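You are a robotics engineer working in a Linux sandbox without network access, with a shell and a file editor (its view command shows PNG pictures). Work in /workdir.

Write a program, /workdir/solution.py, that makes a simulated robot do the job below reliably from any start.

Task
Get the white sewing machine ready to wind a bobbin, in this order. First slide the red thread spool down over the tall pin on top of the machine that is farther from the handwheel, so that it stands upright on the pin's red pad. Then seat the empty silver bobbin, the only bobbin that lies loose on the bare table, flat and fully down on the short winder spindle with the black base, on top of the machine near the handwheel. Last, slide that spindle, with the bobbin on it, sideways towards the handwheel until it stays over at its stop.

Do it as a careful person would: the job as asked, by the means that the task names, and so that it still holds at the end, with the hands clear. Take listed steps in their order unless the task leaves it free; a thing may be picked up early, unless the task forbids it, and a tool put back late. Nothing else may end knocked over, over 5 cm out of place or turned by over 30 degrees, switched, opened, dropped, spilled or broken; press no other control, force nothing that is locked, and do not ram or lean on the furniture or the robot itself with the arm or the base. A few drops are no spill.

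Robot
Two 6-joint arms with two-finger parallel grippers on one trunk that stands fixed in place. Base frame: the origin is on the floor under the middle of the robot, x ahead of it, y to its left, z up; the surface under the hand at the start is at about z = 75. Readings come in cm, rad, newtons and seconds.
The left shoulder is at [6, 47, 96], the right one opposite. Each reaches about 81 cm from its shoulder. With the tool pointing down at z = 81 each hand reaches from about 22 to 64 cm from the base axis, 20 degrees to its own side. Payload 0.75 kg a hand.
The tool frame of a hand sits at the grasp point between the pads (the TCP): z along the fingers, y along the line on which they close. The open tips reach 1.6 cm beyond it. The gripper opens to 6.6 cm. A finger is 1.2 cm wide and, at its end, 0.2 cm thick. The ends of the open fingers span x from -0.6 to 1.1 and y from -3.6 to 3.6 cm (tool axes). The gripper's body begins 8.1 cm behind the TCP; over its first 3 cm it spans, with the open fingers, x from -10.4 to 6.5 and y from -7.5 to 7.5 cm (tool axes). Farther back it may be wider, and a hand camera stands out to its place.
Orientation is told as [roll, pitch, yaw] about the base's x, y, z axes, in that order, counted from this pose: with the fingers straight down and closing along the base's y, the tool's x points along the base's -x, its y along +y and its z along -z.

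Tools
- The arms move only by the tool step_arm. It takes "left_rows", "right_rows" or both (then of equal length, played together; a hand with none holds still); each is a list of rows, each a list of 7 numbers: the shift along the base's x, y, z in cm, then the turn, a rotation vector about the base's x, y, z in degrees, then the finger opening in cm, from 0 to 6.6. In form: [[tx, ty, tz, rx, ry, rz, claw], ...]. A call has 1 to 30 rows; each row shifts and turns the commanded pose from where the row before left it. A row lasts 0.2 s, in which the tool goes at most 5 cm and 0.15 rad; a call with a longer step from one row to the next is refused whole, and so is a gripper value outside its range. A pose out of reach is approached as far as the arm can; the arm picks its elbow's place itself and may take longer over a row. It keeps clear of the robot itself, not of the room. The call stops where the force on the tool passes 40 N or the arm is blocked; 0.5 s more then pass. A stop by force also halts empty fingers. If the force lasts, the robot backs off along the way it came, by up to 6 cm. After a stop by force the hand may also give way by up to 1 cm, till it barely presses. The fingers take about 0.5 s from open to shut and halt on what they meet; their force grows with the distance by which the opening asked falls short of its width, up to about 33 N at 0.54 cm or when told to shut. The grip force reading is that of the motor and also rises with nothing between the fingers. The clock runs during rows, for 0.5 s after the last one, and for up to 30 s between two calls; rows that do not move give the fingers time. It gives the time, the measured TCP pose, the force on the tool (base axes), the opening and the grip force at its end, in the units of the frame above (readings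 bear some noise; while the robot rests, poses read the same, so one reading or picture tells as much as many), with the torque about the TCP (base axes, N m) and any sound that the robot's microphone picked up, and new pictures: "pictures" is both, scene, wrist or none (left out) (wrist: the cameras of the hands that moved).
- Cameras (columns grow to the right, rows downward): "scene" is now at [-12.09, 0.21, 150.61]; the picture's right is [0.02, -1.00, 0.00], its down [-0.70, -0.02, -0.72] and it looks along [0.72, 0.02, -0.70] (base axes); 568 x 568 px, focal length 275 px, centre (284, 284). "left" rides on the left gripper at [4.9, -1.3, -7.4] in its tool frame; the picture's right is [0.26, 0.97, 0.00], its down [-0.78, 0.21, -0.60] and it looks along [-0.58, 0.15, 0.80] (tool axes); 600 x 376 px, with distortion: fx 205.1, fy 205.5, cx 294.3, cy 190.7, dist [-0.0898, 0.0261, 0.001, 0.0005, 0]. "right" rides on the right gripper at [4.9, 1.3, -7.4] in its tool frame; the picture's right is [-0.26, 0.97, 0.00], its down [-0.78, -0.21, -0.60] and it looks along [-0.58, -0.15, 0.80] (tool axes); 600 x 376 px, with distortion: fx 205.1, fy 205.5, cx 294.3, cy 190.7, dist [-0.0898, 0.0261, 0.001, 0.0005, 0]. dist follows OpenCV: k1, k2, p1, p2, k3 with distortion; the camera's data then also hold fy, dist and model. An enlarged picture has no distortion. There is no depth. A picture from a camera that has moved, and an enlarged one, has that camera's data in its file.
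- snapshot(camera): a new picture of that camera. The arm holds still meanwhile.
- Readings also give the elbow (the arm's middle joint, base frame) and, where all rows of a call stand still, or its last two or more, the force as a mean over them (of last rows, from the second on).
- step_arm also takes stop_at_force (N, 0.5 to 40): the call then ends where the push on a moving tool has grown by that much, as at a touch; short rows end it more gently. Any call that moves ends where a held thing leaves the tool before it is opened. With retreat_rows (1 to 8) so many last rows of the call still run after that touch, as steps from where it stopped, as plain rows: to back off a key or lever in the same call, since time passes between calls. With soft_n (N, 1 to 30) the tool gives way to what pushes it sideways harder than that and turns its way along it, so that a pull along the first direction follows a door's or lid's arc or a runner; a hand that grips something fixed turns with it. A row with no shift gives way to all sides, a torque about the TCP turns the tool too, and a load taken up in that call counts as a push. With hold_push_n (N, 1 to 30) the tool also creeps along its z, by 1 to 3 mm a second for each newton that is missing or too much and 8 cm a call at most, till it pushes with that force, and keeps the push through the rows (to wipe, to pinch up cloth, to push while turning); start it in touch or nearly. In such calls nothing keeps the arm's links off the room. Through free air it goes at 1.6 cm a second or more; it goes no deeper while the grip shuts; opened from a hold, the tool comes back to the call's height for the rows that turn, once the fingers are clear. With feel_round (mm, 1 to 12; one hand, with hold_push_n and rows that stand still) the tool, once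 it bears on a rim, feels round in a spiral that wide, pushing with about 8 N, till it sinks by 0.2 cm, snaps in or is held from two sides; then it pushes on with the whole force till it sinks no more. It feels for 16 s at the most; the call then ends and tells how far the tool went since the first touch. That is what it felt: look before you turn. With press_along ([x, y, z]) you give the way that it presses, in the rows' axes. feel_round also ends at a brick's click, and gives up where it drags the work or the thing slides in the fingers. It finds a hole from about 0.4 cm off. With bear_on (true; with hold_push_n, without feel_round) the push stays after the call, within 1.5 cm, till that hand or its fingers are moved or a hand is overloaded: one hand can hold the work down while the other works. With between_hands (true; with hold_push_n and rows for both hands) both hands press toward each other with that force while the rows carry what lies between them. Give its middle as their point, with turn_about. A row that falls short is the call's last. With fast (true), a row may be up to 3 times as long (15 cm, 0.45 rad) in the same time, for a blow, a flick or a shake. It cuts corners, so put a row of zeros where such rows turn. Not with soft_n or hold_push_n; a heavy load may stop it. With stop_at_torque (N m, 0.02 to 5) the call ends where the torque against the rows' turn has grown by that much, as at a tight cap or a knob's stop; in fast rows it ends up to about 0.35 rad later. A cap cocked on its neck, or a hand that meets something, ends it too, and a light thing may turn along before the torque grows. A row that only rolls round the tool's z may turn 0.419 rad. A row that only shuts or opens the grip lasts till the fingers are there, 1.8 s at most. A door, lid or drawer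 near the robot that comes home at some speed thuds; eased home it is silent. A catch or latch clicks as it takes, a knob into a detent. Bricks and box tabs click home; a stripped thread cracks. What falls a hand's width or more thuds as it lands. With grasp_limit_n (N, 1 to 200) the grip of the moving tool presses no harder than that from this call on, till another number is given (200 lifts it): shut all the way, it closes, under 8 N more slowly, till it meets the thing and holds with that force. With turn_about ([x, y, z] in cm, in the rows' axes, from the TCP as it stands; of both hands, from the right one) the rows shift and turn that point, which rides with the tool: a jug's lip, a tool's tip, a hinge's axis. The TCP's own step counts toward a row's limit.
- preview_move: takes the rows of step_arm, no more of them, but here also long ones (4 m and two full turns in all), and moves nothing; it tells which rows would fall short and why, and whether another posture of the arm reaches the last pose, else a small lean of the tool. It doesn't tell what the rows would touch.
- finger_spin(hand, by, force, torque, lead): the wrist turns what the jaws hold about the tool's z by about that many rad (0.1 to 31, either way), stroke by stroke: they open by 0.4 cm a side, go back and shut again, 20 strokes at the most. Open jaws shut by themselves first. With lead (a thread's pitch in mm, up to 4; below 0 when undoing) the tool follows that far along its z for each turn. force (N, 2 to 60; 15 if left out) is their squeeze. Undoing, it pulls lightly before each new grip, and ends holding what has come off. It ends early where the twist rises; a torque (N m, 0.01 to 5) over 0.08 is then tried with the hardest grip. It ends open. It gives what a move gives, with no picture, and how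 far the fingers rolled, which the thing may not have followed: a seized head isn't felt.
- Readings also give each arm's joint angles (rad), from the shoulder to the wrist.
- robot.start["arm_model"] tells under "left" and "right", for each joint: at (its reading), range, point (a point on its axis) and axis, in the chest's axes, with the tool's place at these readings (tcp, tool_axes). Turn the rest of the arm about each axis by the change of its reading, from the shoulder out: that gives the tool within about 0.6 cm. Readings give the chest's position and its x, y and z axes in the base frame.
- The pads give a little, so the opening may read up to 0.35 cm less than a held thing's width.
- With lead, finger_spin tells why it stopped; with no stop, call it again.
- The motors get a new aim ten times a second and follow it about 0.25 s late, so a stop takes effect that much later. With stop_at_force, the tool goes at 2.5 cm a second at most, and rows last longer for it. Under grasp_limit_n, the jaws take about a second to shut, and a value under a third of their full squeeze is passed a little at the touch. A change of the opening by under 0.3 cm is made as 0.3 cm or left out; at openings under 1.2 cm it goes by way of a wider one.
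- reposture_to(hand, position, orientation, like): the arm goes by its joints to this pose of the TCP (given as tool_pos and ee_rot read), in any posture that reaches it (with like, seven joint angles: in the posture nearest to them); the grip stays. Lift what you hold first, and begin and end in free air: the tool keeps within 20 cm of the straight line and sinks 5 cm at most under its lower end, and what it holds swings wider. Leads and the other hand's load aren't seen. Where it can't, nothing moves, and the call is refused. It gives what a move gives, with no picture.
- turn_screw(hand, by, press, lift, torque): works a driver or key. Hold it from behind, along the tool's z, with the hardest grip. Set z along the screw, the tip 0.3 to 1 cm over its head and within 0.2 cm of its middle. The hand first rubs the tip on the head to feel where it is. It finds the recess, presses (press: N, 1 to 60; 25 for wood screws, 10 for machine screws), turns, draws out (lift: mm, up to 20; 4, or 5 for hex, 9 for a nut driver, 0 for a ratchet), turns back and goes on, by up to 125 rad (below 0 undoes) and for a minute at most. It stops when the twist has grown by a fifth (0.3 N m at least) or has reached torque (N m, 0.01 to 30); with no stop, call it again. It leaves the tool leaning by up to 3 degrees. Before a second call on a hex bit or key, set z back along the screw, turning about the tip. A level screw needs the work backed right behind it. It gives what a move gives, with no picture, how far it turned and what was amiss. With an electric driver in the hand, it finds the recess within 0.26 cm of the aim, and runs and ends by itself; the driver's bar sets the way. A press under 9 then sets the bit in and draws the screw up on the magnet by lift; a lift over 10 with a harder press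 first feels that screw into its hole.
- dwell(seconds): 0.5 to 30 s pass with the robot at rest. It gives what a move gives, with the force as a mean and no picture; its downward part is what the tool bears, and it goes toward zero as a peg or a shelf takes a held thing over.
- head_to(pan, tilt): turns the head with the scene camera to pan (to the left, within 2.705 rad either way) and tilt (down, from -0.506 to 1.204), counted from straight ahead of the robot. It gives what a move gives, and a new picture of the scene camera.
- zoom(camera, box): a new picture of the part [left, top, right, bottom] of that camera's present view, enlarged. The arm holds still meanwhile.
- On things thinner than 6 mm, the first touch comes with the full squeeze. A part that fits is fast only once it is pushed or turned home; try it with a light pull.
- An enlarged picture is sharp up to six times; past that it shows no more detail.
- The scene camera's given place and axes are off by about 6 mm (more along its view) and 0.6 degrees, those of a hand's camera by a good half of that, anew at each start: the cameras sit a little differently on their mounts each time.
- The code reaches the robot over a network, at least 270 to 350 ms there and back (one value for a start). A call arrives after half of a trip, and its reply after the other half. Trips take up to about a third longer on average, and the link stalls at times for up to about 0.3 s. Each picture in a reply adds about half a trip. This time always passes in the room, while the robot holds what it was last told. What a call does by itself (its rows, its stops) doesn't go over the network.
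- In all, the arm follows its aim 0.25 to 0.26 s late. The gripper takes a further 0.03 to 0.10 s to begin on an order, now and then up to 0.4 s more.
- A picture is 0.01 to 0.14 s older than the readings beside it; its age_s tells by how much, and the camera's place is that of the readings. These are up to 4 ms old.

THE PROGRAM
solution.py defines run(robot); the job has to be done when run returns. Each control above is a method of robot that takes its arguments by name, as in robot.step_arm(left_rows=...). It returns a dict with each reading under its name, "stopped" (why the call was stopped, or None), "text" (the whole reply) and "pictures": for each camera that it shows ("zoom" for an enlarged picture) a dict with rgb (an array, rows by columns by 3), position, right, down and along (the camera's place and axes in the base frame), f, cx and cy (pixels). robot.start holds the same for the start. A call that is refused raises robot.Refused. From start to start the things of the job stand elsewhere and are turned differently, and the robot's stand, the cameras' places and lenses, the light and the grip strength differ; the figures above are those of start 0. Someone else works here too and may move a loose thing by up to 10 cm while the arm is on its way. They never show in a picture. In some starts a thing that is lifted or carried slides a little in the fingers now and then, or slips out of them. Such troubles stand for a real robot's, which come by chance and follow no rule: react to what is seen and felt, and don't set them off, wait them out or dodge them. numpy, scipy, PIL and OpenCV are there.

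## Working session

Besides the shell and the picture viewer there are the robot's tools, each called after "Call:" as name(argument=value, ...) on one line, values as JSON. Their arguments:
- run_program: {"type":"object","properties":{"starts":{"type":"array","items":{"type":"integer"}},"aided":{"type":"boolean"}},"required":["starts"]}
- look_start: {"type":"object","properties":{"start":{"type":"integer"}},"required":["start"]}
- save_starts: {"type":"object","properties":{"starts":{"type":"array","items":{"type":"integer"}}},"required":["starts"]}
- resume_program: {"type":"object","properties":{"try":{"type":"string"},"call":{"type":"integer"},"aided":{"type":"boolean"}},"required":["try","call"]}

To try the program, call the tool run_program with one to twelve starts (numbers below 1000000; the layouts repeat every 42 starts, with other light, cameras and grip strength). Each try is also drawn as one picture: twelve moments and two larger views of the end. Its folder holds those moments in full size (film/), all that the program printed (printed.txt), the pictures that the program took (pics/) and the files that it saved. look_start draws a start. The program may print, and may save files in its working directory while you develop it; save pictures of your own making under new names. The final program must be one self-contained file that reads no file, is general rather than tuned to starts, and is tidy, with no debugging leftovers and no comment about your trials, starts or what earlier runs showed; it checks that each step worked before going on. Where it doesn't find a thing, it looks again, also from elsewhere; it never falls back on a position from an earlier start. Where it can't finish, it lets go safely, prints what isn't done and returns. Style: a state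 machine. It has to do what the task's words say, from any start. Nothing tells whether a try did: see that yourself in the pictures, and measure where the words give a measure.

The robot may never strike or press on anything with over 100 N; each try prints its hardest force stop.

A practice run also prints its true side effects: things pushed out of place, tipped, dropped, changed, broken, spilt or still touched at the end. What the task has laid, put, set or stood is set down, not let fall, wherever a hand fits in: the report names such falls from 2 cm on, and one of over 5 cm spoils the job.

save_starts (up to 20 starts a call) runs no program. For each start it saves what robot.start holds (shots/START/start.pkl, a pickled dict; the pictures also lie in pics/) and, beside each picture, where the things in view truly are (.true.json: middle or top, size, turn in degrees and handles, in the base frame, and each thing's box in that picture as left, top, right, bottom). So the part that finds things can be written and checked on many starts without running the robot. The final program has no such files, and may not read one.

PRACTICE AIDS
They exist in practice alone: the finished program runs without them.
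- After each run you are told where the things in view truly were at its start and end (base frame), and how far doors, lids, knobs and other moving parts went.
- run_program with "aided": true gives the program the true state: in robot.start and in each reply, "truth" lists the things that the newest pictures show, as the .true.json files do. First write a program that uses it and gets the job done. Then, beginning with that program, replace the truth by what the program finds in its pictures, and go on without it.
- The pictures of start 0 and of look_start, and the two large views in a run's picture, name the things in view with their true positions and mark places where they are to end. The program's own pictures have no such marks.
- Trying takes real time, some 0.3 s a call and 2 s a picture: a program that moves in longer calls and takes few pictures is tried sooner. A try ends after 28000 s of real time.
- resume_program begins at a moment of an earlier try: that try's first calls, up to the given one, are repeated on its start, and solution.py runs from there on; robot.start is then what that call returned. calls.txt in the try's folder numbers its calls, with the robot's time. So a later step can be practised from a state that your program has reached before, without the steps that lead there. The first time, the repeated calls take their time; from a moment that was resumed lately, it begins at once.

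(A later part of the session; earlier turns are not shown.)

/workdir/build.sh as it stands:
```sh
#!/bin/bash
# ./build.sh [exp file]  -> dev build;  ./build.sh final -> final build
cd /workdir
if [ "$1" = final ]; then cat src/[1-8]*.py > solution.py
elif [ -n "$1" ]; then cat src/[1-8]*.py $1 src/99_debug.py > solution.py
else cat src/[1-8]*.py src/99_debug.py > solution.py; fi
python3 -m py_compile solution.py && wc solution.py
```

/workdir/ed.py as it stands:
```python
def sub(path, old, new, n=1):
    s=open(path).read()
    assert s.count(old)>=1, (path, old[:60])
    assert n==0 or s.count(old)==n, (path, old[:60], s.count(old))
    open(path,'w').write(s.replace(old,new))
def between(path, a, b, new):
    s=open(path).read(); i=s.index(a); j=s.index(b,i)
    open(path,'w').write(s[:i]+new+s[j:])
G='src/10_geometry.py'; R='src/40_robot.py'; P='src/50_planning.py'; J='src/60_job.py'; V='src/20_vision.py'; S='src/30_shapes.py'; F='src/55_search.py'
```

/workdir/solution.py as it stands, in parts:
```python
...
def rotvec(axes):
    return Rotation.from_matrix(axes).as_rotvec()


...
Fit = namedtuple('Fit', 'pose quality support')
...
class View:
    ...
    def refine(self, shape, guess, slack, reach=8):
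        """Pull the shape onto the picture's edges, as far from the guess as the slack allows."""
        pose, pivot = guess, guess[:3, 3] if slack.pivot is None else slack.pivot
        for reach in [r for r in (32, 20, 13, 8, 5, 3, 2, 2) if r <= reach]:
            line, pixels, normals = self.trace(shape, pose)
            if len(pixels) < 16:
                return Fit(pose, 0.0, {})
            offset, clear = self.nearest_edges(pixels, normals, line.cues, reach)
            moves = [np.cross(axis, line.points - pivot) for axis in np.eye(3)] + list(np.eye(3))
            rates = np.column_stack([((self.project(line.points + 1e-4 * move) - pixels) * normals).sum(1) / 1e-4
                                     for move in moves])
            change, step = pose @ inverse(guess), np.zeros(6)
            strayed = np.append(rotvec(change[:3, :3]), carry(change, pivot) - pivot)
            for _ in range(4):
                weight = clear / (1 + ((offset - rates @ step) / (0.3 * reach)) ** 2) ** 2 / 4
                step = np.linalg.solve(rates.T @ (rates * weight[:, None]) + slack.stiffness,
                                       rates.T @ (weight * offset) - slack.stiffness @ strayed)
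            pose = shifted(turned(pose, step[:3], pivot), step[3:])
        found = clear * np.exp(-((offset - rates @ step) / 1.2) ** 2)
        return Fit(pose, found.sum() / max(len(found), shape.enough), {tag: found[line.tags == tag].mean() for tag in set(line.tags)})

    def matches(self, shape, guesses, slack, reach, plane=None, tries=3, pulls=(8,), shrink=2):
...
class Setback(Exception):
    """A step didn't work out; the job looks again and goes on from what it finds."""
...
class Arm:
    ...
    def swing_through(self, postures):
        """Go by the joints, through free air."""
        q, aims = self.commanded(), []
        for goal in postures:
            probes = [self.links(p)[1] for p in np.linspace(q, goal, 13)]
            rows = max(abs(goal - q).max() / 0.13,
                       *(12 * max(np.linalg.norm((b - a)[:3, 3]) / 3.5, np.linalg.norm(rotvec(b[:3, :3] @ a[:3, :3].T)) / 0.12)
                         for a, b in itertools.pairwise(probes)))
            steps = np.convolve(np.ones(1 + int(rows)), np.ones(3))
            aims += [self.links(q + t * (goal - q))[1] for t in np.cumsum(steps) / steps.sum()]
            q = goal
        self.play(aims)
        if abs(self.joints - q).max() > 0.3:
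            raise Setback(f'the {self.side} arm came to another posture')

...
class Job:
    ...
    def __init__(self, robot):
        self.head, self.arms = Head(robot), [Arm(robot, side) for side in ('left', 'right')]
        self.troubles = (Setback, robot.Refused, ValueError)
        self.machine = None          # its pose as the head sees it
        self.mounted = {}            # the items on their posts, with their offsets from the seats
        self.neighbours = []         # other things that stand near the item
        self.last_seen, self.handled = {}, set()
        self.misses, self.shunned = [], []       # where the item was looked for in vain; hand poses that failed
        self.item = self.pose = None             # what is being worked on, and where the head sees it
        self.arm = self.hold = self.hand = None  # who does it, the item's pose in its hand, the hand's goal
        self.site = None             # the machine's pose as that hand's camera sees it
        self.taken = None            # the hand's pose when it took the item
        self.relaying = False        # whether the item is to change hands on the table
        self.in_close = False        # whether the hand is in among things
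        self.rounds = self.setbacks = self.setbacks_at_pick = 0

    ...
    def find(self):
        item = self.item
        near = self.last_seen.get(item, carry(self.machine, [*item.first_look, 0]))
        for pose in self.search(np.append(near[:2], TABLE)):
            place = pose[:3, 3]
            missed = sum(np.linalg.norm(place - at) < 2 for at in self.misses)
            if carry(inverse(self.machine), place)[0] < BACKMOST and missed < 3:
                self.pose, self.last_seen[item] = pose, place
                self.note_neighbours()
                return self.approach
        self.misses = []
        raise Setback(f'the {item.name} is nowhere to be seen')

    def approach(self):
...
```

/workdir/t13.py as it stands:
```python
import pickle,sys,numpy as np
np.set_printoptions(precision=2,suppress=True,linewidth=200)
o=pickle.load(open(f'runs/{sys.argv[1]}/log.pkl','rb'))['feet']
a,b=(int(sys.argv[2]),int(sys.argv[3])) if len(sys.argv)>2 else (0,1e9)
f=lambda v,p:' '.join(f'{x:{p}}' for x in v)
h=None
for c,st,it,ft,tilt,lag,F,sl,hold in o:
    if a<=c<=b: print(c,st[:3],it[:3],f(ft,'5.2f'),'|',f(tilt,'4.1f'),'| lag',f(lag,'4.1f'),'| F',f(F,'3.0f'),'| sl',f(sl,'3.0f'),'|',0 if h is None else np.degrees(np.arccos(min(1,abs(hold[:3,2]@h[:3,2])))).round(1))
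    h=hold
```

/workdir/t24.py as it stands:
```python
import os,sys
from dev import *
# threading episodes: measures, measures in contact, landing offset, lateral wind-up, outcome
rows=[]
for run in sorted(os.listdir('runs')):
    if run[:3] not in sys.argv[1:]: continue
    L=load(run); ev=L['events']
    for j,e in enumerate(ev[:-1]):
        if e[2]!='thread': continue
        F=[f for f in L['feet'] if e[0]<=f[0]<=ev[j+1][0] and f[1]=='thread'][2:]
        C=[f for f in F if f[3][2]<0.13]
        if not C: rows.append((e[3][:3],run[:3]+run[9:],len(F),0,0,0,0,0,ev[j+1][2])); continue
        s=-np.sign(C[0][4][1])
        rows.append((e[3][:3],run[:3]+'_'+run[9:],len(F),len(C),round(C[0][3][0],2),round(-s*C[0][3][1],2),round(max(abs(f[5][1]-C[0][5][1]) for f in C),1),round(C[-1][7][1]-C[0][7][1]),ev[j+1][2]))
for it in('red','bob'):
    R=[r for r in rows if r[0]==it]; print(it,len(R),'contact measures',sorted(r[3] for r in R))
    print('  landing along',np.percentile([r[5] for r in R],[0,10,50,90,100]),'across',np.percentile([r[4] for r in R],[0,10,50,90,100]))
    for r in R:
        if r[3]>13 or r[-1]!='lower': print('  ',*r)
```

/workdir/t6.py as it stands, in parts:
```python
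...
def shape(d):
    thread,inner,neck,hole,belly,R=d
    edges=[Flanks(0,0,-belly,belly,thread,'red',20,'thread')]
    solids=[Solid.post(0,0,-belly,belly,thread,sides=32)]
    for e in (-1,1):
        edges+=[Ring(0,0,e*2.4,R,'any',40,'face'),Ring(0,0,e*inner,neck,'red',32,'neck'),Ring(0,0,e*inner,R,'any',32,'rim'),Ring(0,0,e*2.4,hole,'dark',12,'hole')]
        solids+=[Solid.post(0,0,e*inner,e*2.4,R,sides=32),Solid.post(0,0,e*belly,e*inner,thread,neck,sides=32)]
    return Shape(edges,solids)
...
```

```bash
cd /workdir && python3 t24.py 033 034 | cut -c1-200; python3 t13.py 033_start268 85 165
```

```text
red 20 contact measures [1, 1, 2, 2, 2, 2, 2, 2, 2, 3, 3, 3, 3, 3, 3, 3, 4, 4, 7, 8]
  landing along [0.03  0.086 0.16  0.25  0.37 ] across [-0.1   -0.09  -0.03   0.023  0.1  ]
bob 20 contact measures [4, 6, 7, 7, 7, 8, 8, 9, 9, 9, 10, 11, 11, 11, 11, 11, 12, 13, 14, 18]
  landing along [0.07  0.138 0.175 0.24  0.28 ] across [-0.11  -0.071 -0.02   0.021  0.07 ]
   bob 033_268 18 14 0.0 0.22 0.7 11 recover
   bob 034_352 21 18 -0.02 0.19 1.1 4 lower
85 thr bob  0.12 -0.08  1.25 |  0.4 -5.8 | lag -0.1  0.1 -0.1 | F   4   1   7 | sl   1  13   7 | 0.5
87 thr bob -0.02 -0.12  0.78 | -1.4 -6.2 | lag -0.0  0.1 -0.4 | F   7   1   7 | sl   2   8   7 | 2.3
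89 thr bob -0.08 -0.14  0.51 | -1.1 -6.1 | lag  0.0  0.1 -0.5 | F   7   1   7 | sl   2   7   6 | 0.0
91 thr bob  0.02 -0.20  0.22 | -1.2 -6.0 | lag  0.1  0.0 -0.7 | F  10  -0   7 | sl  -1   4   7 | 0.0
93 thr bob  0.00 -0.22 -0.04 | -1.1 -6.1 | lag  0.1 -0.0 -0.9 | F  14  -0   8 | sl  -1   1   8 | 0.0
95 thr bob  0.02 -0.22 -0.04 | -1.1 -6.1 | lag  0.1 -0.0 -0.7 | F  13  -0   9 | sl  -0   4   9 | 0.1
97 thr bob  0.04 -0.22 -0.05 | -1.4 -5.9 | lag  0.2 -0.0 -0.5 | F  16  -0  12 | sl  -1   8  12 | 0.2
99 thr bob  0.03 -0.22 -0.04 | -1.4 -5.9 | lag  0.2 -0.1 -0.4 | F  17  -1  12 | sl  -3   7  12 | 0.1
101 thr bob  0.03 -0.22 -0.04 | -1.4 -5.9 | lag  0.2 -0.2 -0.4 | F  15  -1  12 | sl  -3   9  12 | 0.0
103 thr bob  0.02 -0.22 -0.04 | -1.4 -6.1 | lag  0.2 -0.3 -0.3 | F  17  -2  12 | sl  -4   6  12 | 0.1
105 thr bob  0.01 -0.20 -0.04 | -1.5 -5.9 | lag  0.2 -0.4 -0.3 | F  11  -2   9 | sl  -4   6   9 | 0.1
107 thr bob -0.09 -0.13 -0.01 | -1.1 -6.2 | lag  0.1 -0.4 -0.3 | F  -5  -1  -1 | sl  -2   5  -1 | 0.0
109 thr bob -0.05  0.02  0.01 | -1.3 -6.1 | lag  0.1 -0.4 -0.3 | F   7  -2   7 | sl  -4   8   7 | 0.0
111 thr bob -0.05  0.02  0.01 | -1.3 -6.1 | lag  0.1 -0.5 -0.3 | F   4  -2   6 | sl  -3  10   6 | 0.0
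113 thr bob -0.04  0.03  0.01 | -1.5 -5.9 | lag  0.1 -0.6 -0.3 | F  -2  -2   2 | sl  -4  10   2 | 0.1
115 thr bob -0.03  0.03  0.01 | -1.4 -5.8 | lag  0.0 -0.7 -0.3 | F  -1  -3   3 | sl  -6  10   3 | 0.0
117 thr bob -0.03  0.03  0.01 | -1.4 -5.7 | lag  0.0 -0.8 -0.3 | F  -4  -3   1 | sl  -6  10   2 | 0.0
119 thr bob -0.01  0.22  0.03 | -1.5 -5.9 | lag -0.0 -0.7 -0.3 | F  -4  -3   2 | sl  -6  12   2 | 0.1
125 thr bob -1.13 -0.85  4.64 |  0.3 -0.3 | lag -0.0 -0.1 -0.4 | F -23  -1 -12 | sl  -1  11  -7 | 0.9
127 thr bob -0.27 -0.20  2.33 |  0.4  0.2 | lag -0.0 -0.2 -0.1 | F  -1  -1   5 | sl  -1  15   5 | 0.2
129 thr bob  0.12 -0.10  1.36 |  0.1 -5.5 | lag  0.3  0.1 -1.3 | F  16   1   8 | sl   1  -5   6 | 0.3
131 thr bob -0.03 -0.16  0.77 |  0.8 -5.7 | lag  0.2  0.1 -1.1 | F  12   0   6 | sl   1  -4   5 | 0.2
133 thr bob -0.02 -0.26  0.23 |  1.1 -5.3 | lag  0.2 -0.0 -1.2 | F   6  -0   2 | sl  -1  -6   1 | 0.2
135 thr bob -0.03 -0.17  0.22 |  1.1 -5.7 | lag  0.1 -0.0 -0.8 | F   5   0   3 | sl   1   1   3 | 0.1
137 thr bob -0.01 -0.15  0.16 |  1.3 -5.8 | lag  0.1 -0.0 -0.7 | F  10   0   7 | sl  -0   4   6 | 0.1
139 thr bob  0.03 -0.14 -0.03 |  1.2 -5.9 | lag  0.2 -0.0 -0.8 | F  17   0  11 | sl   0   2  10 | 0.0
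141 thr bob  0.07 -0.14 -0.03 |  1.1 -6.0 | lag  0.3 -0.0 -0.6 | F  17   0  13 | sl   0   7  11 | 0.1
143 thr bob  0.04 -0.15 -0.03 |  1.1 -6.0 | lag  0.2 -0.0 -0.4 | F  -2   0  -2 | sl   0  -0  -1 | 0.1
145 thr bob -0.02 -0.17 -0.02 |  1.1 -5.8 | lag  0.2 -0.1 -0.4 | F  -1  -0   0 | sl  -1   4   1 | 0.1
147 thr bob -0.03 -0.17 -0.02 |  1.1 -5.7 | lag  0.2 -0.2 -0.3 | F   6  -1   6 | sl  -2   7   5 | 0.1
149 thr bob -0.05 -0.15 -0.01 |  1.3 -5.6 | lag  0.2 -0.3 -0.3 | F   8  -1   8 | sl  -3  10   7 | 0.2
151 thr bob -0.05 -0.13 -0.01 |  1.2 -5.6 | lag  0.1 -0.4 -0.3 | F   2  -1   5 | sl  -2  10   5 | 0.1
153 thr bob -0.04 -0.12 -0.01 |  1.1 -5.6 | lag  0.1 -0.4 -0.3 | F  -5  -2   1 | sl  -3  11   1 | 0.1
155 thr bob -0.02 -0.11 -0.02 |  1.2 -5.6 | lag  0.1 -0.6 -0.2 | F  -0  -2   3 | sl  -5  11   4 | 0.1
157 thr bob  0.02  0.02 -0.10 |  1.0 -5.9 | lag  0.1 -0.5 -0.3 | F   7  -2   7 | sl  -4   7   6 | 0.1
159 thr bob  0.03  0.03 -0.42 |  1.1 -5.7 | lag  0.2 -0.5 -0.4 | F  10  -2   8 | sl  -4   6   7 | 0.0
161 low bob  0.03  0.03 -0.47 |  1.0 -5.7 | lag  0.2 -0.4 -0.3 | F   2  -1   3 | sl  -3   6   3 | 0.1
163 low bob  0.00  0.02 -1.18 |  0.1  0.3 | lag  0.5 -0.4 -1.9 | F  25  -0   7 | sl  -4 -20   6 | 0.3
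164 low bob  0.02  0.01 -1.43 | -0.3  0.3 | lag  0.5 -0.1 -1.8 | F  25   0   8 | sl  -2 -19   7 | 0.0
165 low bob  0.03  0.02 -1.43 | -0.7 -0.2 | lag  0.4  0.1 -0.8 | F  23   2  11 | sl   2  -7  10 | 0.0
```

```bash
cd /workdir && python3 - <<'E'
from ed import *
sub(J,"        self.last_seen, self.handled = {}, set()\n","        self.last_seen = {}\n        self.handled = set()         # the items that may have fallen, or toppled\n")
sub(J,'''        self.misses = []
        raise Setback(f'the {item.name} is nowhere''','''        self.misses = []
        self.handled.add(item)
        raise Setback(f'the {item.name} is nowhere''')
s=open(J).read().replace('self.handled','self.upset'); 
s=s.replace("        self.upset = set()         # the items that may have fallen, or toppled\n","        self.upset = set()           # the items that may have fallen or toppled\n")
open(J,'w').write(s)
E
./build.sh final && python3 - <<'E'
import ast,re,collections
src=open('/workdir/solution.py').read(); t=ast.parse(src)
names=collections.Counter(); defs=set()
for n in ast.walk(t):
    if isinstance(n,ast.Name):
        if isinstance(n.ctx,ast.Load): names[n.id]+=1
        else: defs.add(n.id)
    elif isinstance(n,ast.Attribute):
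        if isinstance(n.ctx,ast.Load): names[n.attr]+=1
        else: defs.add(n.attr)
    elif isinstance(n,(ast.FunctionDef,ast.ClassDef)): defs.add(n.name)
    elif isinstance(n,ast.arg): defs.add(n.arg)
    elif isinstance(n,ast.alias): defs.add(n.asname or n.name)
print('unused:',sorted(d for d in defs if not names[d]))
print('long lines:',[(i+1,len(l)) for i,l in enumerate(src.split('\n')) if len(l)>125])
E
grep -n "#" solution.py | grep -v -e "# ----" | cut -c1-170
```

```text
 1527  9232 74633 solution.py
unused: ['_', '__init__']
long lines: [(316, 134), (677, 127)]
135:#
136:# A shape is a list of edges. An edge's cue tells how its inner side differs from its outer one:
137:# 'red' or 'pale' (more or less red), 'dark' or 'bright', or 'any'.
360:# Spool and bobbin: the origin is in the middle, z runs along the hole.
390:# The machine: the origin is on the pad of the pin far from the handwheel, x to the back, -y to the handwheel.
482:# The wrist is kept bent to one side, since rows can't lead it through its straight position.
485:# Base, shoulder and elbow: the torque (N cm) at which they start to move, and their lag for each N cm.
490:# Cross-sections of a finger: z, its span in x, and its span in y beyond half the opening.
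758:# Floors may be come close to; from obstacles the hand should keep its distance; shunned poses have failed before;
759:# the hand's camera should have a free view of the watched points.
976:# In the machine's frame: where on the table and on the machine a loose thing is looked for, and how far back at most.
1089:        self.machine = None          # its pose as the head sees it
1090:        self.mounted = {}            # the items on their posts, with their offsets from the seats
1091:        self.neighbours = []         # other things that stand near the item
1093:        self.upset = set()           # the items that may have fallen or toppled
1094:        self.misses, self.shunned = [], []       # where the item was looked for in vain; hand poses that failed
1095:        self.item = self.pose = None             # what is being worked on, and where the head sees it
1096:        self.arm = self.hold = self.hand = None  # who does it, the item's pose in its hand, the hand's goal
1097:        self.site = None             # the machine's pose as that hand's camera sees it
1098:        self.taken = None            # the hand's pose when it took the item
1099:        self.relaying = False        # whether the item is to change hands on the table
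1100:        self.in_close = False        # whether the hand is in among things
```

```bash
cd /workdir && python3 - <<'E'
from ed import *
sub(V,'''        return Fit(pose, found.sum() / max(len(found), shape.enough), {tag: found[line.tags == tag].mean() for tag in set(line.tags)})
''','''        support = {tag: found[line.tags == tag].mean() for tag in set(line.tags)}
        return Fit(pose, found.sum() / max(len(found), shape.enough), support)
''')
sub(R,'''            rows = max(abs(goal - q).max() / 0.13,
                       *(12 * max(np.linalg.norm((b - a)[:3, 3]) / 3.5, np.linalg.norm(rotvec(b[:3, :3] @ a[:3, :3].T)) / 0.12)
                         for a, b in itertools.pairwise(probes)))
''','''            paces = [max(np.linalg.norm((b - a)[:3, 3]) / 3.5, np.linalg.norm(rotvec(b[:3, :3] @ a[:3, :3].T)) / 0.12)
                     for a, b in itertools.pairwise(probes)]
            rows = max(abs(goal - q).max() / 0.13, len(paces) * max(paces))
''')
sub(P,'''# Floors may be come close to; from obstacles the hand should keep its distance; shunned poses have failed before;
# the hand's camera should have a free view of the watched points.''','''# The hand may come close to floors but keeps its distance from obstacles. It avoids the shunned poses, which led to
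# a setback, and its camera should have a free view of the watched points.''')
E
./build.sh final && cp solution.py exp/final_b.py && python3 -c "print([420+n for n in (12,13,14,15,17,18,19,20,22,23,26,27)])"
```

```text
 1528  9242 74680 solution.py
[432, 433, 434, 435, 437, 438, 439, 440, 442, 443, 446, 447]
```

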